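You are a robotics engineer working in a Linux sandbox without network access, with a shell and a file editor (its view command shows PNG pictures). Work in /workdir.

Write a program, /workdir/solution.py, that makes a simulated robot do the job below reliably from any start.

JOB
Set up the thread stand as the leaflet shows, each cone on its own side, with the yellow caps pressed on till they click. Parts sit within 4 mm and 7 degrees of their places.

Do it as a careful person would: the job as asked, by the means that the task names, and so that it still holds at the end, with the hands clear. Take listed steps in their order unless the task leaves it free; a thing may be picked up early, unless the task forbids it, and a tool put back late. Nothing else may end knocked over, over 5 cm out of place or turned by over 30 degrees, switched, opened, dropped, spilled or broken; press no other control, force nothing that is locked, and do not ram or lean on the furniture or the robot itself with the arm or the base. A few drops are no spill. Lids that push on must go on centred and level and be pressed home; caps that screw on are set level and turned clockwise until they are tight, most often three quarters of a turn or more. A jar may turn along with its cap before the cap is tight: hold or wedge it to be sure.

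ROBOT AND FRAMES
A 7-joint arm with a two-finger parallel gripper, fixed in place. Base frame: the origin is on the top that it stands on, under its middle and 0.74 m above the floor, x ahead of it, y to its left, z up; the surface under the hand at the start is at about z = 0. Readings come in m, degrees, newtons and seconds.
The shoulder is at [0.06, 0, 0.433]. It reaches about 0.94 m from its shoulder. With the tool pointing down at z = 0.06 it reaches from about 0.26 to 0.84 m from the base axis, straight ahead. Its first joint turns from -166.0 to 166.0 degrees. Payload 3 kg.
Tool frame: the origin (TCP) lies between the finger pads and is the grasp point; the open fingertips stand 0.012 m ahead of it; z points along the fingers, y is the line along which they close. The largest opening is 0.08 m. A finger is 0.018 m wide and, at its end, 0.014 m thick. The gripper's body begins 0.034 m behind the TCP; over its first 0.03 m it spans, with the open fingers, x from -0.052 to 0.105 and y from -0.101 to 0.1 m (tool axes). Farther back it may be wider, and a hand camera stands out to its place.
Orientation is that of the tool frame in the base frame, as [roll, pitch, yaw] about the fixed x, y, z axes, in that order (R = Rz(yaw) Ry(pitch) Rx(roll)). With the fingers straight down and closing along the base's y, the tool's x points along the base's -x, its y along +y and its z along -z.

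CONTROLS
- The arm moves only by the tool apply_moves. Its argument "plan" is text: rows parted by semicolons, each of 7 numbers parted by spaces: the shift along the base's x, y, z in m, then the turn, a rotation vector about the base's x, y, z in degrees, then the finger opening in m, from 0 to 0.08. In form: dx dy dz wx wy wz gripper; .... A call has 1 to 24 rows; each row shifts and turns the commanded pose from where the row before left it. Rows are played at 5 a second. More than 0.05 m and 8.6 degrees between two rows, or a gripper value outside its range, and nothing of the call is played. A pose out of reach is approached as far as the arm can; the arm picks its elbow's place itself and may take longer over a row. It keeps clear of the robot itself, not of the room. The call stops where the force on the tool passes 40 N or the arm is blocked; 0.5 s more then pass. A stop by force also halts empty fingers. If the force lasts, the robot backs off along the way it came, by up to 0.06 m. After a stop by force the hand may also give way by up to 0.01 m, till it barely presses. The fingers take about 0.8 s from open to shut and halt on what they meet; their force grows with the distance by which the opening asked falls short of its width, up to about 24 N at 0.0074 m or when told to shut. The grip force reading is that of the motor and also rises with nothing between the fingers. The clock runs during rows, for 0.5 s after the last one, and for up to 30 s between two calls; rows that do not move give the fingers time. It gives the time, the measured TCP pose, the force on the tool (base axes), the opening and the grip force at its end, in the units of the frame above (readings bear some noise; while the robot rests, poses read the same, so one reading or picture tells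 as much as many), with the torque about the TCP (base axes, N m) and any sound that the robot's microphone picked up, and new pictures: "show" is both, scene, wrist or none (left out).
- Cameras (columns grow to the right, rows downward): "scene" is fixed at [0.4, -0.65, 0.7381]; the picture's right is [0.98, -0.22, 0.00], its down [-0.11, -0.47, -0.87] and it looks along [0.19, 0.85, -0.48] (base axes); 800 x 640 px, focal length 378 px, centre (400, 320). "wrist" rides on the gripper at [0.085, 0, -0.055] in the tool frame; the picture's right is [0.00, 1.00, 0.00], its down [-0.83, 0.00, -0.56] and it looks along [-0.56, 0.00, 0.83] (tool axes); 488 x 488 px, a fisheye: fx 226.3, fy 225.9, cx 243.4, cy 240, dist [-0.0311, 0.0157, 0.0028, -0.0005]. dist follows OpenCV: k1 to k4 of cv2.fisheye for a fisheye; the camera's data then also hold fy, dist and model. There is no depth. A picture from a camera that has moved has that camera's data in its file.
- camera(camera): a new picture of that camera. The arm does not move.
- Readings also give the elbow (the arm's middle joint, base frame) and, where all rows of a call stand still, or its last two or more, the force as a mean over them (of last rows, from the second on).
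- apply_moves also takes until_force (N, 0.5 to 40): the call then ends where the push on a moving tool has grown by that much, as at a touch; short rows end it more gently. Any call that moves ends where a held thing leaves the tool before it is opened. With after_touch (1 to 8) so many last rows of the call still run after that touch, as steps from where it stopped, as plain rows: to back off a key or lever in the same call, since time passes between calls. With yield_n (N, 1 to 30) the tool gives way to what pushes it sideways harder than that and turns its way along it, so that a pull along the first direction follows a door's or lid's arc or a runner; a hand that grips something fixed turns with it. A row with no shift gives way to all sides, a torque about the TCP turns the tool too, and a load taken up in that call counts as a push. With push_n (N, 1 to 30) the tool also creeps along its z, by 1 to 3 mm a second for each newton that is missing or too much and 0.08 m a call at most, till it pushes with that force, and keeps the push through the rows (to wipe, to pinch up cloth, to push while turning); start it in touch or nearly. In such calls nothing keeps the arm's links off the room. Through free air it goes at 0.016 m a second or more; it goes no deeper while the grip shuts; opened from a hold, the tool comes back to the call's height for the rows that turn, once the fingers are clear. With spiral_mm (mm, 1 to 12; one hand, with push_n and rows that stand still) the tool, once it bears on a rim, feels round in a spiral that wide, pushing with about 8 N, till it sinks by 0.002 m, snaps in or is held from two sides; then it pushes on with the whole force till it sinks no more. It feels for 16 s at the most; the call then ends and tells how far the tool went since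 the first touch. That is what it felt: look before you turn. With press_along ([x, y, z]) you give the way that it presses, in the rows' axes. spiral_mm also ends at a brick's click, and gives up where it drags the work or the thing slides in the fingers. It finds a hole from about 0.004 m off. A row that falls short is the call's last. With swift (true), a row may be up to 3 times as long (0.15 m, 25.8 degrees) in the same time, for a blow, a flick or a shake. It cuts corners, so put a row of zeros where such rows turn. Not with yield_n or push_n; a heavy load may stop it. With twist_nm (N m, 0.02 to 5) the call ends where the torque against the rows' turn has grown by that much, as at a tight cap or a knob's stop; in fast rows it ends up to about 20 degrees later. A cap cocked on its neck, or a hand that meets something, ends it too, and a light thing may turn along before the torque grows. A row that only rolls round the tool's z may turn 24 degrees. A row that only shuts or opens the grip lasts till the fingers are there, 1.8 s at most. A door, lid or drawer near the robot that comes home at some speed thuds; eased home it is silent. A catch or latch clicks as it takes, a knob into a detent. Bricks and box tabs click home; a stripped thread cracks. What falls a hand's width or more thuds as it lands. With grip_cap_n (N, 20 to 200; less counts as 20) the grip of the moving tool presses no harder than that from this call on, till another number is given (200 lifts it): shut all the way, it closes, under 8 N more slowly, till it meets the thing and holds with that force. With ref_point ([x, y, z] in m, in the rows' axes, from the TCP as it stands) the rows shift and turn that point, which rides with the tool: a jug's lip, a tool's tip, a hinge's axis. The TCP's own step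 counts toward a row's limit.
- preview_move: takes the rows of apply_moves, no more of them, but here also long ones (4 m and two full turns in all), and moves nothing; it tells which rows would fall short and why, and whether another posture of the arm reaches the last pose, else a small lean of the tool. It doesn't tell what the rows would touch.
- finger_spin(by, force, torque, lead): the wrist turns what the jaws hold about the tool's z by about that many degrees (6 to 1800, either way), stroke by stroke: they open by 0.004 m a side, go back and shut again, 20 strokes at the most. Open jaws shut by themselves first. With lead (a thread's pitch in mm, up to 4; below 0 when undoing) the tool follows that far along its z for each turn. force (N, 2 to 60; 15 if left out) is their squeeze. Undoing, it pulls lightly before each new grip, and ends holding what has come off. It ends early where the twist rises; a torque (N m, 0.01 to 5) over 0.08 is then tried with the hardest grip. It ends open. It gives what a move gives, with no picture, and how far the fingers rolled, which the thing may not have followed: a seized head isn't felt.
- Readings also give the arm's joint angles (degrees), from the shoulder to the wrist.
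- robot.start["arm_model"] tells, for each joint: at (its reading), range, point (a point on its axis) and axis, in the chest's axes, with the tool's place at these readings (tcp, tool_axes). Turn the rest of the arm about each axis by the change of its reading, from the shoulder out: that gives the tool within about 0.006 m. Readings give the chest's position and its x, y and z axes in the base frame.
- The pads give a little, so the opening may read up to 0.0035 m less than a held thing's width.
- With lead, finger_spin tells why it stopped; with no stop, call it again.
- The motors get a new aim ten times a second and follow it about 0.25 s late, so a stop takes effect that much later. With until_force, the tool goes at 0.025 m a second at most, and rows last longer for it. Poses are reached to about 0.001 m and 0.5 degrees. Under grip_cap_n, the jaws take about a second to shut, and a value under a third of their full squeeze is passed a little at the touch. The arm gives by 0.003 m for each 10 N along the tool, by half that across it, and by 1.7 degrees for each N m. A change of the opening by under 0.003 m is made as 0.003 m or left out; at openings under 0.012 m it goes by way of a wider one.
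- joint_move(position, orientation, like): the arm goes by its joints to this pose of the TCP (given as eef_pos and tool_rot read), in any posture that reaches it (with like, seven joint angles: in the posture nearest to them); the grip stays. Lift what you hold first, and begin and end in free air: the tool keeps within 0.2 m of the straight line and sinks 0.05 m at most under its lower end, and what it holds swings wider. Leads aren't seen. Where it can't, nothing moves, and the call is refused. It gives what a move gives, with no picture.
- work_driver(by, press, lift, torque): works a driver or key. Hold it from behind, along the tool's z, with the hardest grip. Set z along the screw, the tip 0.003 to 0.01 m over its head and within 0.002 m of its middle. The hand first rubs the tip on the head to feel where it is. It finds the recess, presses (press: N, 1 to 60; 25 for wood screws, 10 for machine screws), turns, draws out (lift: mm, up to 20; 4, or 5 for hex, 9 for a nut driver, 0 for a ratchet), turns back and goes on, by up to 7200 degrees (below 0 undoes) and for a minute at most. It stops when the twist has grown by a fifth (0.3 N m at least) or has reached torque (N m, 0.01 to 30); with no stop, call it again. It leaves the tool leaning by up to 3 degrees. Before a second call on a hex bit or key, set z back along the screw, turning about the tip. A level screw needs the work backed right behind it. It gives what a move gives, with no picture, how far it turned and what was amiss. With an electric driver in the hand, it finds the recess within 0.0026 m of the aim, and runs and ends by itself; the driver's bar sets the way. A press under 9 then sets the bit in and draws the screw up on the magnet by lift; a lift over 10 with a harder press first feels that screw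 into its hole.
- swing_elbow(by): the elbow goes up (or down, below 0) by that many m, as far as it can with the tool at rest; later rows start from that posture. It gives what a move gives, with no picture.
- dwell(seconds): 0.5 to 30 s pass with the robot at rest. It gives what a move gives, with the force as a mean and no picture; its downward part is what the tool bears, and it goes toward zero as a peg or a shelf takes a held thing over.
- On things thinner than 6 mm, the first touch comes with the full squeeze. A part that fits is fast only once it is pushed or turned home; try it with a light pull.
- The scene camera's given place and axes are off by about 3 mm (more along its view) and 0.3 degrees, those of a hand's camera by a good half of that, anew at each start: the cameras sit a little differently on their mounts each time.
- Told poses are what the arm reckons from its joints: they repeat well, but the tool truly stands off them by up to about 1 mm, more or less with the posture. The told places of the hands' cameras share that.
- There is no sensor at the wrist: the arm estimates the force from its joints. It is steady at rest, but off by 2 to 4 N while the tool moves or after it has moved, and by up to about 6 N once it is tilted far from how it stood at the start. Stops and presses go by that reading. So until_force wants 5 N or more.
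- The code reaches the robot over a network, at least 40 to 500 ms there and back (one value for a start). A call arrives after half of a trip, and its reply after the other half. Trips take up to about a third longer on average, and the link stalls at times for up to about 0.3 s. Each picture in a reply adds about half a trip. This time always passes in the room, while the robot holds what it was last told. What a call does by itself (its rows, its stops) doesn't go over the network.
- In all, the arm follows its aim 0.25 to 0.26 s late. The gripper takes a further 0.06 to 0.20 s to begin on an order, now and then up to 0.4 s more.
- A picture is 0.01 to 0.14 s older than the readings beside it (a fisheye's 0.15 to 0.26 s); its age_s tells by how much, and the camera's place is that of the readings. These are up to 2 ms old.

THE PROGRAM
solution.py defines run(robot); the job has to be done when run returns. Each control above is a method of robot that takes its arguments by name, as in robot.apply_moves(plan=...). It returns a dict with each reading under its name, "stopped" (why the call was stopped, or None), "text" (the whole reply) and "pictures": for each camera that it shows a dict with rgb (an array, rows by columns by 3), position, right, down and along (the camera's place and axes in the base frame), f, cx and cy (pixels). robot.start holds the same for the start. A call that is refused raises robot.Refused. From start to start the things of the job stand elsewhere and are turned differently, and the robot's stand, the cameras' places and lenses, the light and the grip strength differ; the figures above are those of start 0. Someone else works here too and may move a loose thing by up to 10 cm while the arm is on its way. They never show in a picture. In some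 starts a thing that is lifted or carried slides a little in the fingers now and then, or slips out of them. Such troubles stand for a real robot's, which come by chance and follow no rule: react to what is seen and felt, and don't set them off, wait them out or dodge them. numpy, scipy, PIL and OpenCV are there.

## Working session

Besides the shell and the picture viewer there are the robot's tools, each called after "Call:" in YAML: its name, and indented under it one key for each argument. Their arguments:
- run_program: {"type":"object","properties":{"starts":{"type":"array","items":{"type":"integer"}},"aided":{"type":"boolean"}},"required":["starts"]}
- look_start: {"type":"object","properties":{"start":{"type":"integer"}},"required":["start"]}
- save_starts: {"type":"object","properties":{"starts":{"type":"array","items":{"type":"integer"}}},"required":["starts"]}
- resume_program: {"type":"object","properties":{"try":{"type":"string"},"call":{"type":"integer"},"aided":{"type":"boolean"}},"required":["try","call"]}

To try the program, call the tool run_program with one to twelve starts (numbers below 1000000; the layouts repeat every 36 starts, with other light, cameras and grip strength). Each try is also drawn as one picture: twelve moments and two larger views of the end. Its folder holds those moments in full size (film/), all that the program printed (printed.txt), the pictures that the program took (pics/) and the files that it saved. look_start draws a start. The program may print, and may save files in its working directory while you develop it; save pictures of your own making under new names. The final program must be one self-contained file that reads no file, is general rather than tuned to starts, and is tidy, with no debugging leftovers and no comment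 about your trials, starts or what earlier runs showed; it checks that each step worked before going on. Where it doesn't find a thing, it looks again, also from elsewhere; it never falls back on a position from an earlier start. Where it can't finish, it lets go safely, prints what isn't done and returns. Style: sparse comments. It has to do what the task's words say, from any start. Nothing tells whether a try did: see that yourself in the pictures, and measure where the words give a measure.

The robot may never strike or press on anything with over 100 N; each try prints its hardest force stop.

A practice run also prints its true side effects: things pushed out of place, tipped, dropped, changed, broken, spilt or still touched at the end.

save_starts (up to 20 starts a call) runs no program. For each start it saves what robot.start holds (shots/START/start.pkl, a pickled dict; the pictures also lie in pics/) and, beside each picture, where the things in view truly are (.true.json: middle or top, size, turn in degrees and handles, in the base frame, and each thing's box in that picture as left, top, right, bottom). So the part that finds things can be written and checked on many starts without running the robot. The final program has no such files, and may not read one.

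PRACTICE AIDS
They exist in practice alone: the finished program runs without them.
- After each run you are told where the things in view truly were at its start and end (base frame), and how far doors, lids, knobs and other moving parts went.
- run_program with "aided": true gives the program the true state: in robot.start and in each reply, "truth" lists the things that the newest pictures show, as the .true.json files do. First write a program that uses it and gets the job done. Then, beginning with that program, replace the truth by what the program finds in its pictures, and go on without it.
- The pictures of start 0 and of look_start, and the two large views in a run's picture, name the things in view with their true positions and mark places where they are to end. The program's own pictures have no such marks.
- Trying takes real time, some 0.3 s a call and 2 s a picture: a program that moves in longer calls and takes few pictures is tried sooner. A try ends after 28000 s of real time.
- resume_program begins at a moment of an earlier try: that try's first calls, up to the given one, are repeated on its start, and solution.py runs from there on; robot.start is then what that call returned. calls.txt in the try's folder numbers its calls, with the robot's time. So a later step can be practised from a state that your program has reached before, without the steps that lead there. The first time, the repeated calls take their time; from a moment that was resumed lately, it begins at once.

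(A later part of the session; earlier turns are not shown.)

```bash
cd /workdir; ls; wc -l src/*.py dev.py; cat src/a_arm.py
```

```text
__pycache__
cam0.py
dev.py
lib0.py
pics
runs
shots
solution.py
src
start0
tmp
  191 src/a_arm.py
  168 src/b_shapes.py
  325 src/c_vision.py
   32 dev.py
  716 total
import numpy as np
import cv2
from scipy.spatial.transform import Rotation

MM = 0.001
EX, EY, UP = np.eye(3)
DOWN = np.diag([-1.0, 1.0, -1.0])


# ---------------------------------------------------------------- geometry

def rot(axis, degrees):
    """Rotation matrices about axis 0, 1 or 2."""
    a = np.radians(degrees)
    m = np.zeros(np.shape(a) + (3, 3))
    i, j = (axis + 1) % 3, (axis + 2) % 3
    m[..., axis, axis] = 1
    m[..., i, i] = m[..., j, j] = np.cos(a)
    m[..., j, i] = np.sin(a)
    m[..., i, j] = -np.sin(a)
    return m


def turn(vector):
    return Rotation.from_rotvec(vector).as_matrix()


def turn_between(start, end):
    return Rotation.from_matrix(end @ np.swapaxes(start, -1, -2)).as_rotvec()


def norm(v):
    return np.linalg.norm(v, axis=-1)


def unit(v):
    return v / (norm(v)[..., None] + 1e-12)


def heading(v):
    return np.degrees(np.arctan2(v[..., 1], v[..., 0]))


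def wrap(angle, period=360.0):
    return (angle + period / 2) % period - period / 2


def grid(*axes):
    return np.stack(np.meshgrid(*axes, indexing="ij"), -1).reshape(-1, len(axes))


def span(low, high, step):
    return np.linspace(low, high, int(np.ceil(abs(high - low) / step - 1e-9)) + 1)


# ---------------------------------------------------------------- the arm's model

SHOULDER = np.array([0.06, 0.0, 0.433])
LIMITS = np.array([[-164, 164], [-99, 99], [-164, 164], [29, 174], [-164, 164], [-33, 179], [-209, 119.0]])
JOINT_AXES = (2, 1, 2, 1, 2, 1, 2)
LINKS = {2: [0.0825, 0, 0.316], 3: [-0.0825, 0, 0.384], 5: [-0.088, 0, 0.207]}
HAND_BOXES = MM * np.array([
    [[-24, -103, -65], [24, 103, -35]], [[-31, -106, -108], [31, 106, -65]],
    [[-54, -18, -90], [-30, 18, -47]], [[72, -15, -90], [114, 15, -52]],
    [[28, -7, -105], [80, 7, -72]], [[-50, -85, -175], [50, 85, -108]]])
FINGER_BOXES = MM * np.array([[[-10, 0, -12], [10, 17, 12]], [[-11, 3, -36], [11, 28, -12]]])
STAND = np.concatenate([
    grid(span(-0.2, 0.145, 0.015), [-0.13, 0.215], [0.08, 0.1]),
    grid([0.145], span(-0.13, 0.215, 0.012), [0.08, 0.1]),
    grid(span(-0.1, 0.13, 0.03), span(-0.11, 0.2, 0.03), [0.1]),
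    grid([-0.14], [0.15, 0.19], span(0.1, 1.0, 0.04))])


def forward(q):
    """TCP, tool axes, and each joint's point and frame, for postures q in degrees."""
    frame = np.broadcast_to(np.eye(3), q.shape[:-1] + (3, 3))
    at = np.broadcast_to(SHOULDER, q.shape[:-1] + (3,))
    points, frames = [], []
    for i, axis in enumerate(JOINT_AXES):
        frame = frame @ rot(axis, q[..., i])
        points.append(at)
        frames.append(frame)
        if i in LINKS:
            at = at + frame @ LINKS[i]
    return at, frame, np.stack(points, -2), np.stack(frames, -3)


def inverse(p, R, seeds, rounds=30):
    """Postures near the seeds that reach the poses, and which of them do."""
    q = np.array(seeds, float)
    for left in range(rounds, -1, -1):
        at, frame, points, frames = forward(q)
        error = np.concatenate([p - at, 0.3 * turn_between(frame, R)], -1)
        if not left or norm(error).max() < 1e-4:
            break
        axes = np.stack([frames[:, i, :, a] for i, a in enumerate(JOINT_AXES)], 1)
        J = np.concatenate([np.cross(axes, at[:, None] - points), 0.3 * axes], -1)
        room = np.minimum(q - LIMITS[:, 0], LIMITS[:, 1] - q)
        weighted = J * np.clip(room / 25, 0.05, 1)[..., None]
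        damping = (1e-5 + 0.03 * norm(error))[:, None, None] * np.eye(6)
        step = weighted @ np.linalg.solve(np.swapaxes(J, 1, 2) @ weighted + damping, error[..., None])
        q = np.clip(q + np.degrees(step[..., 0]), LIMITS[:, 0], LIMITS[:, 1])
    return q, norm(error) < 4e-4


def seed_postures(p, R, swivel):
    """Rough postures for the poses, the elbow swung sideways by swivel degrees."""
    wrist = p - 0.207 * R[:, :, 2] - SHOULDER
    wrist[:, :2] -= 0.06 * unit(wrist[:, :2])
    reach = np.clip(norm(wrist), 0.22, 0.7)
    bend = 26.8 + np.degrees(np.arccos((reach ** 2 - 0.2609) / 0.2565))
    local = np.array(LINKS[2]) + rot(1, bend) @ LINKS[3]
    pitch = np.degrees(np.arccos(unit(wrist)[:, 2]) - np.arctan2(local[:, 0], local[:, 2]))
    upper = turn(unit(wrist) * np.radians(swivel)) @ rot(2, heading(wrist)) @ rot(1, pitch)
    side = np.where(pitch < 0, -1.0, 1.0) if swivel == 0 else np.ones(len(p))
    q1 = heading(upper[:, :, 2] * side[:, None])
    side = np.where(abs(wrap(q1 - heading(wrist))) > 100, -side, side)
    q1 = heading(upper[:, :, 2] * side[:, None])
    q2 = side * np.degrees(np.arccos(np.clip(upper[:, 2, 2], -1, 1)))
    q3 = heading((np.swapaxes(rot(2, q1) @ rot(1, q2), 1, 2) @ upper)[:, :, 0])
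    hand = np.swapaxes(upper @ rot(1, bend), 1, 2) @ R
    q5 = heading(hand[:, :, 2])
    q5 = np.where((abs(q5) > 100) & (hand[:, 2, 2] > 0.85), wrap(q5 + 180), q5)
    hand = np.swapaxes(rot(2, q5), 1, 2) @ hand
    q6 = np.degrees(np.arctan2(hand[:, 0, 2], hand[:, 2, 2]))
    q7 = wrap(heading((np.swapaxes(rot(1, q6), 1, 2) @ hand)[:, :, 0]) + 45) - 45
    return np.clip(np.stack([q1, q2, q3, bend, q5, q6, q7], 1), LIMITS[:, 0] + 5, LIMITS[:, 1] - 5)


def hand_boxes(opening):
    finger = FINGER_BOXES + [0, opening / 2, 0]
    other = finger * [1, -1, 1]
    other[:, :, 1] = other[:, ::-1, 1]
    return np.concatenate([HAND_BOXES, finger, other])


def box_corners(boxes):
    return np.concatenate([grid(*box.T) for box in boxes])


def hand_clearance(p, R, boxes, points):
    """Least distance from boxes in the tool frame to the points and the table, for each pose."""
    gap = (p[:, 2] + (R[:, 2] @ box_corners(boxes).T).min(1)).astype(np.float32)
    gap += 0.006
    near = (points > p.min(0) - 0.22).all(1) & (points < p.max(0) + 0.22).all(1)
    if near.any():
        local = ((points[near] - p[:, None]) @ R).astype(np.float32).transpose(2, 0, 1).copy()
        for low, high in boxes.astype(np.float32):
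            d = [np.maximum(low[i] - local[i], local[i] - high[i]) for i in range(3)]
            outside = np.sqrt(sum(np.maximum(v, 0) ** 2 for v in d))
            inside = np.minimum(np.maximum(np.maximum(d[0], d[1]), d[2]), 0)
            gap = np.minimum(gap, (outside + inside).min(1))
    return gap


def arm_clearance(q, points):
    """Least distances of the arm's links to the points, and of the hand and wrist to the arm itself."""
    p, R, at, frames = forward(q)
    elbow, wrist, side, forearm = at[:, 3], at[:, 4], frames[:, 4, :, 1], frames[:, 4, :, 2]
    balls = [(p - 0.17 * R[:, :, 2], 0.05), (p - 0.24 * R[:, :, 2], 0.05), (wrist, 0.058),
             (wrist + 0.075 * side, 0.055), (wrist - 0.1 * forearm + 0.075 * side, 0.045),
             (wrist - 0.2 * forearm + 0.03 * side, 0.06), (wrist - 0.3 * forearm, 0.068), (elbow, 0.11)]
    centres = np.stack([c for c, _ in balls], 1)
    radii = np.array([r for _, r in balls])
    flat = centres.reshape(-1, 3)
    high = points[points[:, 2] > flat[:, 2].min() - 0.15]
    squares = (flat ** 2).sum(1)[:, None] + (high ** 2).sum(1) - 2 * flat @ high.T
    room = np.sqrt(np.maximum(squares.min(1, initial=1.0), 0)).reshape(len(q), -1)
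    room = (np.minimum(room, centres[:, :, 2]) - radii).min(1)

    corners = p[:, None] + box_corners(HAND_BOXES) @ np.swapaxes(R, 1, 2)
    probes = np.concatenate([centres[:, :5], corners, p[:, None]], 1)
    sizes = np.concatenate([radii[:5], np.zeros(corners.shape[1]), [0.02]])
    own = np.full(len(q), 1.0)
    across = frames[:, 1, :, 1] * 0.07
    for a, b, radius in ((SHOULDER - 0.3 * UP + 0 * p, SHOULDER + 0 * p, 0.075),
                         (SHOULDER - across, SHOULDER + across, 0.065),
                         (SHOULDER + 0 * p, SHOULDER + 0.2 * frames[:, 1, :, 2], 0.065)):
        d = (b - a)[:, None]
        t = np.clip(((probes - a[:, None]) * d).sum(-1) / (d ** 2).sum(-1), 0, 1)
        own = np.minimum(own, (norm(probes - a[:, None] - t[..., None] * d) - sizes).min(1) - radius)
    return room, own


def posture_cost(q, points):
    room, own = arm_clearance(q, points)
    slack = np.minimum(q - LIMITS[:, 0], LIMITS[:, 1] - q)
    cost = (np.maximum(1 - slack / 18, 0) ** 2).sum(1) * 3
    cost += 4 * np.maximum(1 - room / 0.04, 0) ** 2 + 4 * np.maximum(1 - own / 0.04, 0) ** 2
    cost += 0.5 * (q[:, 4] / 90) ** 2 + 0.3 * (q[:, 2] / 90) ** 2 + 0.1 * ((q[:, 6] + 45) / 150) ** 2
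    return np.where((room < 0.005) | (own < 0.005), np.inf, cost)
```

```bash
cd /workdir; cat src/b_shapes.py; cat dev.py
```

```text
# ---------------------------------------------------------------- the things' shapes (mm; origin under the middle)

COLOURS = ("table", "red", "blue", "yellow", "green", "tan", "white", "dark", "grey", "hole", "card", "steel", "hand")
TABLE, RED, BLUE, YELLOW, GREEN, TAN, WHITE, DARK, GREY, HOLE, CARD, STEEL, HAND = range(len(COLOURS))


def disc(radius, n=32):
    a = np.arange(n) * 2 * np.pi / n
    return radius * 2 / (1 + np.cos(np.pi / n)) * np.stack([np.cos(a), np.sin(a)], 1)


def rectangle(width, depth, corner=0.0):
    signs = np.array([[1, 1], [-1, 1], [-1, -1], [1, -1.0]])
    if not corner:
        return signs * [width / 2, depth / 2]
    a = np.radians(90 * np.arange(4)[:, None] + np.linspace(0, 90, 6))
    arcs = corner * np.stack([np.cos(a), np.sin(a)], -1)
    return (arcs + (signs * [width / 2 - corner, depth / 2 - corner])[:, None]).reshape(-1, 2)


class Solid:
    """A convex prism or frustum, with points along its edges."""

    def __init__(self, colour, outline, z0, z1, taper=1.0, at=(0, 0, 0), R=np.eye(3), mark=False, step=4.0):
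        self.colour, self.mark = colour, mark
        at = np.append(at, 0)[:3]
        low, high = (MM * (np.column_stack([outline * k, np.full(len(outline), z)]) @ R.T + at)
                     for k, z in ((1, z0), (taper, z1)))
        sides = unit(np.cross(np.roll(low, -1, 0) - low, high - low))
        axis = R[:, 2]
        self.normals = np.vstack([sides, axis, -axis])
        self.offsets = (self.normals * np.vstack([low, high[0], low[0]])).sum(1)
        self.corners = np.vstack([low, high])
        self.centre = self.corners.mean(0)
        self.radius = norm(self.corners - self.centre).max()
        edges = []
        for i, side in enumerate(sides):
            j = (i + 1) % len(sides)
            edges.append((high[i], high[j], side, axis))
            if not mark:
                edges += [(low[i], low[j], side, -axis), (low[j], high[j], side, sides[j])]
        rows = []
        for a, b, n1, n2 in edges:
            count = max(1, int(round(norm(b - a) / (step * MM))))
            rows += [np.r_[a + (b - a) * (k + 0.5) / count, unit(b - a), n1, n2, norm(b - a) / count]
                     for k in range(count)]
        self.edges = np.array(rows)

    def entry(self, origin, rays, shrink=0.0):
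        """How far each ray goes before it enters, infinite for a miss."""
        slope = rays @ self.normals.T
        slope[abs(slope) < 1e-9] = 1e-9
        t = (self.offsets - shrink - self.normals @ origin) / slope
        near = np.where(slope < 0, t, 0).max(1)
        return np.where(near < np.where(slope > 0, t, np.inf).min(1), near, np.inf)


class Shape:
    def __init__(self, solids, symmetry, extra=None):
        self.solids, self.symmetry = solids, symmetry
        self.colour = solids[0].colour
        self.edges = np.vstack([s.edges for s in solids])
        self.owner = np.concatenate([np.full(len(s.edges), i) for i, s in enumerate(solids)])
        self.corners = np.vstack([s.corners for s in solids])
        self.centre = (self.corners.min(0) + self.corners.max(0)) / 2
        self.radius = norm(self.corners - self.centre).max()
        self.height = self.corners[:, 2].max()
        points = np.vstack([self.corners, self.edges[:, :3]] + ([] if extra is None else [extra]))
        self.points = points[np.unique(np.floor(points / 0.008), axis=0, return_index=True)[1]]


def mark(colour, outline, z, at=(0, 0), R=np.eye(3)):
    return Solid(colour, outline, z - 0.5, z + 0.05, at=at, R=R, mark=True, step=2.5)


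def cone_shape(colour):
    return Shape([Solid(colour, disc(26), 3, 74, 0.75), Solid(colour, disc(25), 0, 3, 1.04),
                  Solid(colour, disc(19.5), 74, 76, 0.95), Solid(TAN, disc(11.3), 76, 80),
                  mark(HOLE, disc(6.8, 16), 80), mark(HOLE, disc(13), 0, R=rot(0, 180))], 0)


def guide_shape():
    solids = [Solid(GREEN, rectangle(19.5, 19.5), 0, 17, step=2.5), mark(HOLE, rectangle(8.6, 8.6), 17)]
    for side in (-1, 1):
        eye = np.array([55.0 * side, -56.0])
        solids += [Solid(GREEN, rectangle(62, 7), 0, 6, at=0.52 * eye, R=rot(2, heading(eye))),
                   Solid(WHITE, disc(8, 16), 0, 6, at=eye)]
    return Shape(solids, 360)


def tray_shape(colour, extra=()):
    solids = [Solid(colour, rectangle(220, 240, 10), 0, 4, step=10)]
    for angle, reach, length in ((0, 120, 204), (90, 110, 224), (180, 120, 204), (270, 110, 224)):
        R = rot(2, angle)
        solids.append(Solid(colour, rectangle(length, 3), 4, 14, at=R @ [0, reach - 1.5, 0], R=R, step=8))
    return Shape(solids + list(extra), 360 if extra else 180)


ROUND_SOCKETS = np.array([[-55.0, -18, 28], [55, -18, 28]])
SQUARE_SOCKET = np.array([0.0, 38, 36])
ROUND_SLEEVES = np.array([[-70.0, 70, 28], [0, 70, 28]])
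SQUARE_SLEEVE = np.array([70.0, 70, 28])
LEAFLET_LEAN = rot(0, 60)
SHAPES = {
    "spindle": Shape([Solid(STEEL, disc(6, 20), 0, 113), Solid(STEEL, disc(4, 12), 113, 123.5, step=2.5),
                      Solid(STEEL, disc(4, 12), 123.5, 125, 0.65)], 0),
    "holder": Shape([Solid(WHITE, disc(28), 0, 10), Solid(WHITE, disc(12.5, 24), 10, 28, 0.72),
                     mark(HOLE, disc(6.5, 16), 28), mark(HOLE, disc(6.5, 16), 0, R=rot(0, 180))], 0),
    "red cone": cone_shape(RED),
    "blue cone": cone_shape(BLUE),
    "cap": Shape([Solid(YELLOW, disc(13), 0, 17, step=2.5), mark(HOLE, disc(4.2, 12), 0, R=rot(0, 180))], 0),
    "mast": Shape([Solid(STEEL, rectangle(12, 12), 0, 155), Solid(STEEL, rectangle(8, 8), 155, 173, step=2)], 90),
    "guide": guide_shape(),
    "foot": Shape(
        [Solid(DARK, rectangle(200, 120, 20), 0, 8, step=6)]
        + [Solid(DARK, disc(15, 24), 8, s[2], at=s[:2]) for s in ROUND_SOCKETS]
        + [mark(HOLE, disc(6.8, 20), s[2], s[:2]) for s in ROUND_SOCKETS]
        + [Solid(DARK, rectangle(24, 24), 8, 36, at=SQUARE_SOCKET[:2]),
           mark(HOLE, rectangle(13, 13), 36, SQUARE_SOCKET[:2])], 360),
    "spindle tray": tray_shape(TAN, [Solid(TAN, disc(11, 20), 4, 28, at=s[:2]) for s in ROUND_SLEEVES]
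                               + [Solid(TAN, rectangle(22, 22), 4, 28, at=SQUARE_SLEEVE[:2])]),
    "cone tray": tray_shape(GREY),
    "leaflet": Shape([Solid(CARD, rectangle(420, 300), -2, 0, at=(0, -20, 134), R=LEAFLET_LEAN, step=12),
                      Solid(CARD, rectangle(420, 190), 0, 2, at=(0, 1), step=20)], 360,
                     MM * (grid(span(-210, 210, 18), span(-148, 148, 18), [0]) @ LEAFLET_LEAN.T + [0, -20, 134])),
}


class Thing:
    def __init__(self, kind, p, R):
        self.kind, self.shape = kind, SHAPES[kind]
        self.p, self.R = np.array(p, float), np.array(R, float)

    def at(self, local):
        return self.p + np.asarray(local) @ self.R.T

    def copy(self):
        return Thing(self.kind, self.p, self.R)

    @property
    def middle(self):
        return self.at(self.shape.centre)

    @property
    def top(self):
        return self.at(self.shape.height * UP)

    @property
    def lean(self):
        return np.degrees(np.arccos(np.clip(self.R[2, 2], -1, 1)))

    def trace(self, origin, rays, shrink=0.0):
        """Distance to the first hit along each ray, and the colour there."""
        depth, colour = np.full(len(rays), np.inf), np.zeros(len(rays), int)
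        origin, rays = (origin - self.p) @ self.R, rays @ self.R
        for solid in [self.shape] + self.shape.solids:
            to = solid.centre - origin
            near = np.nonzero(to @ to - np.maximum(rays @ to, 0) ** 2 < solid.radius ** 2)[0]
            if solid is self.shape:
                if not len(near):
                    break
            elif len(near):
                t = solid.entry(origin, rays[near], shrink)
                first = t < depth[near]
                depth[near[first]], colour[near[first]] = t[first], solid.colour
        return depth, colour
import json,pickle,os,glob,time
import numpy as np, cv2
KIND={'thread stand foot':'foot','cone spindle':'spindle','cone holder':'holder','red thread cone':'red cone','blue thread cone':'blue cone','guide mast':'mast','thread guide':'guide','spindle cap':'cap','thread stand leaflet':'leaflet','thread cone tray':'cone tray','spindle tray':'spindle tray'}
for _f in sorted(glob.glob('/workdir/src/*.py')): exec(compile(open(_f).read(),_f,'exec'))
STARTS=[s for s in range(36) if os.path.exists(f'/workdir/shots/{s}/start.pkl')]
def to_things(T):
    out=[]
    for t in T:
        k=KIND[t['name']]; R=rot(2,t['yaw']); p=np.array([*t['centre'][:2],t['foot_top_z'][0]])
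        if k=='guide': p+=R@[0,0.0271,0]
        th=Thing(k,p,R); th.raw=t; out.append(th)
    return out
def start(s):
    d=pickle.load(open(f'/workdir/shots/{s}/start.pkl','rb'))
    T=json.load(open(f'/workdir/shots/{s}/pics/000_scene.true.json'))['things']
    for w in json.load(open(f'/workdir/shots/{s}/pics/000_wrist.true.json'))['things']:
        if not any(t['name']==w['name'] and t['centre']==w['centre'] for t in T): T.append(w)
    return d,to_things(T)
def montage(ims,cols,out):
    h=max(i.shape[0] for i in ims); w=max(i.shape[1] for i in ims)
    ims=[np.pad(i,((0,h-i.shape[0]),(0,w-i.shape[1]),(0,0))) for i in ims]
    while len(ims)%cols: ims.append(ims[0]*0)
    cv2.imwrite(out,np.vstack([np.hstack(ims[i:i+cols]) for i in range(0,len(ims),cols)]))
from scipy.spatial.transform import Rotation as Rot
def start_view(d,mount=None):
    return View(d['pictures']['wrist'],np.array(d['eef_pos']),Rot.from_euler('xyz',d['tool_rot'],degrees=True).as_matrix(),d['grip_width'],mount or Mount(),None)
def draw(view,things,others,box=(0,0,488,400),k=2,text=''):
    im=cv2.resize(np.clip(view.rgb[box[1]:box[3],box[0]:box[2],::-1],0,255).astype(np.uint8),None,fx=k,fy=k,interpolation=cv2.INTER_CUBIC)
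    for t in things:
        o=Outline(t,view,others)
        for u,r in zip((view.project(t.at(o.local))-box[:2]+.5)*k-.5,o.rim): cv2.circle(im,(int(round(u[0])),int(round(u[1]))),0 if k<2 else 1,(255,0,255) if r else (255,255,0),-1)
    cv2.putText(im,text,(3,14),0,.5,(0,0,255),1); return im
```

```bash
cd /workdir; cat src/c_vision.py; cat tmp/t4.py
```

```text
# ---------------------------------------------------------------- pictures

INF = 9.0
# Bounds on log(R/G), log(B/G) and log brightness against the table top, and their softness.
COLOUR_BOUNDS = {
    TABLE: ((-0.08, 0.055), (-0.08, 0.055), (-INF, INF), 0.03),
    RED: ((0.62, INF), (-0.3, INF), (-INF, INF), 0.2),
    BLUE: ((-INF, 0.05), (0.33, INF), (-INF, INF), 0.15),
    YELLOW: ((0.0, 0.65), (-INF, -0.48), (-0.9, INF), 0.15),
    GREEN: ((-INF, -0.11), (-INF, -0.05), (-INF, INF), 0.08),
    TAN: ((0.15, 0.7), (-0.7, -0.07), (-0.7, INF), 0.06),
    WHITE: ((0.06, 0.2), (-0.04, 0.14), (0.0, INF), 0.05),
    DARK: ((0.05, 0.2), (0.035, 0.2), (-1.5, 0.05), 0.04),
    GREY: ((0.05, 0.19), (0.045, 0.2), (-0.3, 0.7), 0.04),
    HOLE: ((-INF, INF), (-INF, INF), (-INF, -0.7), 0.3),
    CARD: ((0.07, 0.24), (-0.1, 0.09), (0.05, INF), 0.05),
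}
TABLE_AGAINST_HAND = np.exp([-0.144, 0, -0.066])


def sample(image, uv):
    flat = uv.reshape(-1, 2).astype(np.float32)
    count = len(flat)
    flat = np.pad(flat, ((0, 256 - count % 256), (0, 0))).reshape(-1, 256, 2)
    values = cv2.remap(image, flat, None, cv2.INTER_LINEAR, borderMode=cv2.BORDER_REPLICATE)
    return values.reshape((-1,) + image.shape[2:])[:count].reshape(uv.shape[:-1] + image.shape[2:])


def table_colour(rgb, guess):
    """The table top's colour in a wrist picture; it serves as the white balance."""
    if guess is None:
        guess = np.median(rgb[420:470, 190:300].reshape(-1, 3), 0) * TABLE_AGAINST_HAND
        guess *= 110 / guess[1]
    pixels = rgb[10:300:2, 60:430:2].reshape(-1, 3)
    pixels = pixels[(pixels[:, 1] > 25) & (pixels[:, 1] < 200)]
    for reach in (0.07, 0.05, 0.04):
        ratio = np.log((pixels + 8) / (guess + 8))
        alike = norm(ratio[:, [0, 2]] - ratio[:, 1:2]) < reach
        if alike.sum() > 1200:
            guess = np.median(pixels[alike], 0)
    return guess


class Mount:
    """The wrist camera's error on its mount, in the tool's axes."""

    def __init__(self):
        self.error = np.zeros(6)


class View:
    """A wrist picture with its camera's model."""

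    def __init__(self, picture, p, R, opening, mount, balance):
        self.tool_p, self.tool_R, self.mount = p, R, mount
        self.told_origin = np.array(picture["position"], float)
        u, _, v = np.linalg.svd(np.array([picture["right"], picture["down"], picture["along"]], float))
        self.told_axes = u @ v
        self.f = np.array([picture["f"], picture["fy"]])
        self.c = np.array([picture["cx"], picture["cy"]])
        self.k = np.append(np.array(picture["dist"])[::-1], 1)
        self.rgb = cv2.GaussianBlur(picture["rgb"].astype(np.float32), (0, 0), 0.6)
        self.balance = table_colour(self.rgb, balance)
        ratio = np.log((self.rgb + 8) / (self.balance + 8).astype(np.float32))
        self.features = ratio[..., 0] - ratio[..., 1], ratio[..., 2] - ratio[..., 1], ratio[..., 1]
        self.members, self.tensor = {}, None
        self.hand = Thing("cap", p, R)
        self.hand.shape = Shape([Solid(HAND, rectangle(*(b - a)[:2]), a[2], b[2], at=(a + b)[:2] / 2, step=500)
                                 for a, b in hand_boxes(opening)[[0, 1, 6, 7, 8, 9]] / MM], 360)

    @property
    def origin(self):
        return self.told_origin + self.tool_R @ self.mount.error[:3]

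    @property
    def axes(self):
        return self.told_axes @ turn(self.tool_R @ self.mount.error[3:]).T

    def project(self, points):
        q = (points - self.origin) @ self.axes.T
        r = np.hypot(q[..., 0], q[..., 1]) + 1e-12
        angle = np.minimum(np.arctan2(r, q[..., 2]), 1.5)
        return q[..., :2] * (angle * np.polyval(self.k, angle ** 2) / r)[..., None] * self.f + self.c

    def rays(self, uv):
        m = (uv - self.c) / self.f
        r = norm(m) + 1e-12
        angle = r
        for _ in range(5):
            angle = r / np.polyval(self.k, angle ** 2)
        return np.concatenate([m * (np.sin(angle) / r)[..., None], np.cos(angle)[..., None]], -1) @ self.axes

    def on_level(self, uv, z):
        rays = self.rays(uv)
        return self.origin + rays * ((z - self.origin[2]) / np.minimum(rays[..., 2], -1e-3))[..., None]

    def shows(self, uv):
        return (norm(uv - self.c) < 240) & (uv.min(-1) > 4) & (uv[..., 0] < self.rgb.shape[1] - 5)

    def member(self, colour):
        """How well each pixel fits a colour, from 0 to 1."""
        if colour not in self.members:
            *bounds, soft = COLOUR_BOUNDS[colour]
            self.members[colour] = np.prod([
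                np.clip(np.minimum(f - low, high - f) / width + 0.5, 0, 1)
                for f, (low, high), width in zip(self.features, bounds, (soft, soft, 0.3))], 0)
        return self.members[colour]

    def edginess(self, uv, normal):
        """How clearly an edge runs through the pixels, across the normals."""
        if self.tensor is None:
            gx, gy = (cv2.Sobel(self.rgb, -1, i, 1 - i) / 8 for i in (1, 0))
            tensor = np.stack([(gx * gx).sum(2), (gx * gy).sum(2), (gy * gy).sum(2)], -1)
            self.tensor = cv2.GaussianBlur(tensor, (0, 0), 0.9)
        xx, xy, yy = np.moveaxis(sample(self.tensor, uv), -1, 0)
        across = xx * normal[..., 0] ** 2 + 2 * xy * normal[..., 0] * normal[..., 1] + yy * normal[..., 1] ** 2
        return np.maximum(across - 3 * (xx + yy - across), 0) / (xx + yy + 25)


class Outline:
    """The edges of a thing that a view should show, given what else is there."""

    def __init__(self, thing, view, others):
        edges, solids, owner = thing.shape.edges, thing.shape.solids, thing.shape.owner
        to_eye = (view.origin - thing.p) @ thing.R - edges[:, :3]
        n1, n2 = edges[:, 6:9], edges[:, 9:12]
        front1, front2 = (n1 * to_eye).sum(1) > 0, (n2 * to_eye).sum(1) > 0
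        is_mark = np.array([s.mark for s in solids])[owner]
        rim = np.where(is_mark, front2, front1 != front2)
        index = np.nonzero(rim | (front1 & front2 & ((n1 * n2).sum(1) < 0.7)))[0]
        total = edges[index, 12].sum()
        index = index[view.shows(view.project(thing.at(edges[index, :3])))]
        rays = unit(-to_eye[index]) @ thing.R.T
        distance = norm(to_eye[index])
        seen = thing.trace(view.origin, rays, 0.3 * MM)[0] > distance
        others = [t for t in others if t is not thing] + [view.hand]
        for other in others:
            seen &= other.trace(view.origin, rays, -1.2 * MM)[0] > distance
        index, rays, distance = index[seen], rays[seen], distance[seen]

        self.view, self.index, self.local = view, index, edges[index, :3]
        self.share = edges[index, 12].sum() / max(total, 1e-9)
        points, along = thing.at(self.local), edges[index, 3:6] @ thing.R.T
        outward = unit(np.cross(along, rays))
        facing = np.where(is_mark[index, None], n1[index], n1[index] + n2[index]) @ thing.R.T
        outward *= np.where((outward * facing).sum(1) < 0, -1, 1)[:, None]
        uv = view.project(points)
        tangent = view.project(points + along * MM) - uv
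        self.normal = unit(tangent)[:, ::-1] * [1, -1]
        self.normal *= np.where((self.normal * (view.project(points + outward * MM) - uv)).sum(1) < 0, -1, 1)[:, None]

        past = unit(points + outward * (1.5 * distance / view.f[0])[:, None] - view.origin)
        depth, beyond = np.full(len(index), np.inf), np.full(len(index), TABLE)
        for other in [thing] + others:
            d, colour = other.trace(view.origin, past)
            beyond, depth = np.where(d < depth, colour, beyond), np.minimum(d, depth)
        self.colour = np.array([s.colour for s in solids], int)[owner[index]]
        self.rim = rim[index] & (beyond != self.colour)
        self.weight = np.minimum(norm(tangent) * edges[index, 12] / MM / 2, 1.5) * np.where(self.rim, 1, 0.4)

    def contrast(self, uv, gap):
        """How well the colours on both sides of the edges fit; uv has the edges on its first axis."""
        normal = self.normal.reshape((len(uv),) + (1,) * (uv.ndim - 2) + (2,))
        inside, outside = np.ones(uv.shape[:-1]), np.zeros(uv.shape[:-1])
        for colour in np.unique(self.colour[self.colour != STEEL]):
            mine = self.colour == colour
            inside[mine] = sample(self.view.member(colour), uv[mine] - gap * normal[mine])
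            mine &= self.rim
            outside[mine] = sample(self.view.member(colour), uv[mine] + gap * normal[mine])
        return inside, outside

    def candidates(self, thing, reach):
        """Offsets along the normals at which the picture has edges, and their strengths."""
        uv = self.view.project(thing.at(self.local))
        steps = np.arange(-reach - 1, reach + 1.1, 0.5)
        line = uv[:, None] + steps[:, None] * self.normal[:, None]
        side = (self.normal[:, ::-1] * [0.7, -0.7])[:, None]
        profile = (sample(self.view.rgb, line + side) + sample(self.view.rgb, line - side)) / 2
        slope = norm(profile[:, 2:] - profile[:, :-2])
        before, here, after = slope[:, :-2], slope[:, 1:-1], slope[:, 2:]
        offsets = steps[2:-2] + 0.25 * (before - after) / np.minimum(before + after - 2 * here, -1e-6)
        floor = 3 + 0.03 * profile[:, 2:-2].mean(-1)
        inside, outside = self.contrast(line[:, 2:-2], 1.5)
        strength = here ** 2 / (here ** 2 + floor ** 2) * (0.2 + 0.8 * inside) * (1 - 0.8 * outside)
        strength *= np.sqrt(here / (cv2.dilate(here, np.ones((1, 11))) + 1e-6))
        peak = (here >= before) & (here > after)
        return uv, np.where(peak, offsets, 0), strength * peak


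# ---------------------------------------------------------------- fitting shapes to pictures

def spread(x=0.0, y=0.0, z=0.0, rx=0.0, ry=0.0, rz=0.0):
    """How far a pose may be off, in mm and degrees."""
    return np.r_[np.array([x, y, z]) * MM, np.radians([rx, ry, rz])]


def fit(thing, views, others, sigma, reach=4.0, axes=np.eye(3), pivot=None, mount_sigma=np.zeros(6), rounds=2):
    """Move the thing, and the camera on its mount, till its edges lie on those of the pictures."""
    pivot = thing.p.copy() if pivot is None else pivot
    scale = np.r_[sigma, mount_sigma, 0.4]
    total = np.zeros(13)
    for _ in range(rounds):
        rows, offsets, strengths, weights = [], [], [], []
        for view in views:
            outline = Outline(thing, view, others)
            if not len(outline.index):
                continue
            uv, offset, strength = outline.candidates(thing, np.ceil(reach * 1.5))
            points = thing.at(outline.local)
            g = np.stack([((view.project(points + 1e-4 * e) - uv) * outline.normal).sum(1) for e in np.eye(3)], 1) / 1e-4
            rows.append(np.column_stack([
                g @ axes, np.cross(points - pivot, g) @ axes,
                -g @ view.tool_R, -np.cross(points - view.origin, g) @ view.tool_R, outline.rim]) * scale)
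            offsets.append(offset)
            strengths.append(strength)
            weights.append(outline.weight)
        if not rows:
            return
        J, offsets, strengths, weights = (np.concatenate(v) for v in (rows, offsets, strengths, weights))
        total[12] = 0
        step = np.zeros(13)
        for width in np.r_[np.geomspace(reach, 0.7, 7), 0.7, 0.7]:
            odds = strengths * np.exp(-0.5 * ((offsets - (J @ step)[:, None]) / width) ** 2)
            mass = odds.sum(1)
            target = (odds * offsets).sum(1) / (mass + 1e-9)
            w = weights * mass / (mass + 0.3) / max(width, 1.0) ** 2
            step = np.linalg.solve(J.T @ (J * w[:, None]) + np.eye(13), J.T @ (w * target) - total)
        total += step
        step = step * scale
        swing = turn(axes @ step[3:6])
        thing.p = pivot + swing @ (thing.p - pivot) + axes @ step[:3]
        thing.R = swing @ thing.R
        pivot = pivot + axes @ step[:3]
        views[0].mount.error += step[6:12]
        reach = max(reach / 2, 1.5)


def agreement(thing, views, others):
    """How well the pictures bear out the thing's pose (0 to 1), and how much of it they show."""
    score, weight, share = 0.0, 1e-9, 0.0
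    for view in views:
        outline = Outline(thing, view, others)
        if outline.share > 0.1:
            uv, offsets, strengths = outline.candidates(thing, 2)
            edge = (strengths * np.exp(-0.5 * (offsets / 1.1) ** 2)).max(1)
            inside, outside = outline.contrast(uv, 2.0)
            edge = np.sqrt(edge * view.edginess(uv, outline.normal))
            colour = np.where(outline.colour == STEEL, edge, inside * (1 - outside))
            w = outline.weight * np.where(outline.rim, 1, 0.3)
            score += (w * (edge + colour) / 2).sum()
            weight += w.sum()
            share = max(share, outline.share)
    return score / weight, share


def sweep(thing, views, others, shifts, blur):
    """Rough agreement of the thing at each of the shifts."""
    score, weight = np.zeros(len(shifts)), np.full(len(shifts), 1e-9)
    for view in views:
        outline = Outline(thing, view, others)
        keep = np.nonzero(outline.rim)[0]
        if len(keep) < 8:
            continue
        w = np.cumsum(outline.weight[keep])
        keep = keep[np.searchsorted(w, np.linspace(0.01, 0.99, 56) * w[-1])]
        outline.colour, outline.rim, outline.normal = outline.colour[keep], outline.rim[keep], outline.normal[keep]
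        uv = view.project(thing.at(outline.local[keep])[:, None] + shifts)
        if thing.shape.colour == STEEL:
            value = view.edginess(uv, outline.normal[:, None])
        else:
            gap = max(1.5, 0.7 * blur * view.f[0] / norm(thing.middle - view.origin))
            inside, outside = outline.contrast(uv, gap)
            value = inside * (1 - outside)
        shown = view.shows(uv) * w[-1]
        score += (value * shown).sum(0)
        weight += shown.sum(0) + 3 * w[-1]
    return score / weight


def settle(thing, views, others, radius, step, yaws=(0,), keep=1):
    """The best poses of a thing that is slid and turned on its support, with their agreements."""
    offsets = span(-radius, radius, step)
    shifts = grid(offsets, offsets, [0])
    found = []
    for yaw in yaws:
        trial = Thing(thing.kind, thing.p, rot(2, yaw) @ thing.R)
        trial.p += thing.middle - trial.middle
        scores = sweep(trial, views, others, shifts, step)
        trial.p += shifts[scores.argmax()]
        found.append((scores.max(), trial))
    results = []
    for _, trial in sorted(found, key=lambda f: -f[0])[:keep]:
        turns = 0 if trial.shape.symmetry == 0 and abs(trial.R[2, 2]) > 0.99 else 8
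        pixels = max(step * v.f[0] / norm(trial.middle - v.origin) for v in views)
        fit(trial, views, others, spread(10, 10, rz=turns), np.clip(pixels, 2.5, 6), pivot=trial.middle, rounds=3)
        results.append((agreement(trial, views, others)[0], trial))
    return sorted(results, key=lambda f: -f[0])


def blobs(kind, view, others):
    """Places where a patch of the kind's colour and size shows that no known thing accounts for."""
    shape = SHAPES[kind]
    mask = cv2.GaussianBlur(view.member(shape.colour), (0, 0), 1.5 if shape.radius > 0.1 else 0.5) > 0.5
    if shape.colour in (GREEN, CARD):
        mask = cv2.morphologyEx(mask.astype(np.uint8), cv2.MORPH_CLOSE, np.ones((3, 3))) > 0
    uv = np.argwhere(mask)[:, ::-1].astype(float)
    level = shape.centre[2] + 0.002
    points = view.on_level(uv, level)
    free = view.shows(uv) & (norm(points - SHOULDER) < 1.15)
    free &= (points[:, 0] > 0.15) | (points[:, 1] > 0.22) | (points[:, 1] < -0.135)
    rays = view.rays(uv)
    for other in [view.hand] + [t for t in others if t.shape.colour in (shape.colour, CARD)]:
        free &= np.isinf(other.trace(view.origin, rays, -4 * MM)[0])
    mask[mask] = free
    points = points[free]
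    labels = cv2.connectedComponents(mask.astype(np.uint8))[1][mask]
    areas = (norm(points - view.origin) / view.f[0]) ** 2 / np.maximum(-rays[free, 2], 0.3)
    extent = np.sort(np.ptp(shape.corners, axis=0))
    expected = 0.0012 if kind == "guide" else extent[1] * extent[2]
    sizes = np.bincount(labels, areas, 1) / expected
    plausible = np.nonzero((sizes > 0.15) & (sizes < 4))[0]
    return [np.average(points[labels == i], 0, areas[labels == i])
            for i in sorted(plausible, key=lambda i: abs(np.log(sizes[i])))[:4]]
exec(open('dev.py').read())
import collections
res=collections.defaultdict(list); tm=collections.defaultdict(float); false=collections.defaultdict(list)
for s in STARTS[::2]:
    d,T=start(s); v=start_view(d); known=[]
    for kind in ('leaflet','spindle tray','cone tray','foot','red cone','blue cone','holder','cap','guide'):
        t0=time.time(); sh=SHAPES[kind]; out=[]
        for b in blobs(kind,v,known):
            z=0 if sh.radius>.1 else .004
            t=Thing(kind,[0,0,z],np.eye(3)); t.p[:2]+=(b-t.middle)[:2]
            rad=max(.015,sh.radius*.45)
            out.append(settle(t,[v],known,rad,rad/5,np.arange(0,sh.symmetry or 1,10),keep=3)[0])
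        tm[kind]+=time.time()-t0
        tr=[t for t in T if t.kind==kind]
        for t in tr:
            a,share=agreement(t,[v],T)
            m=[(sc,o) for sc,o in out if norm((o.p-t.p)[:2])<.02 and (not sh.symmetry or abs(wrap(heading(o.R[:,0])-heading(t.R[:,0]),sh.symmetry))<8)]
            if share>.45: res[kind].append('%d:%s'%(s,'%.2f/%.0f'%(m[0][0],1000*norm((m[0][1].p-t.p)[:2])) if m else 'MISS(%.2f,%.1f)'%(a,share)))
            out=[o for o in out if o not in m]; known+=[o for _,o in m[:1]]
        false[kind]+=['%d:%.2f'%(s,sc) for sc,o in out if tr and sc>.25]
for k in res: print(k,round(tm[k]/18,2),' '.join(res[k]),'\n   FALSE',' '.join(false[k]))
```

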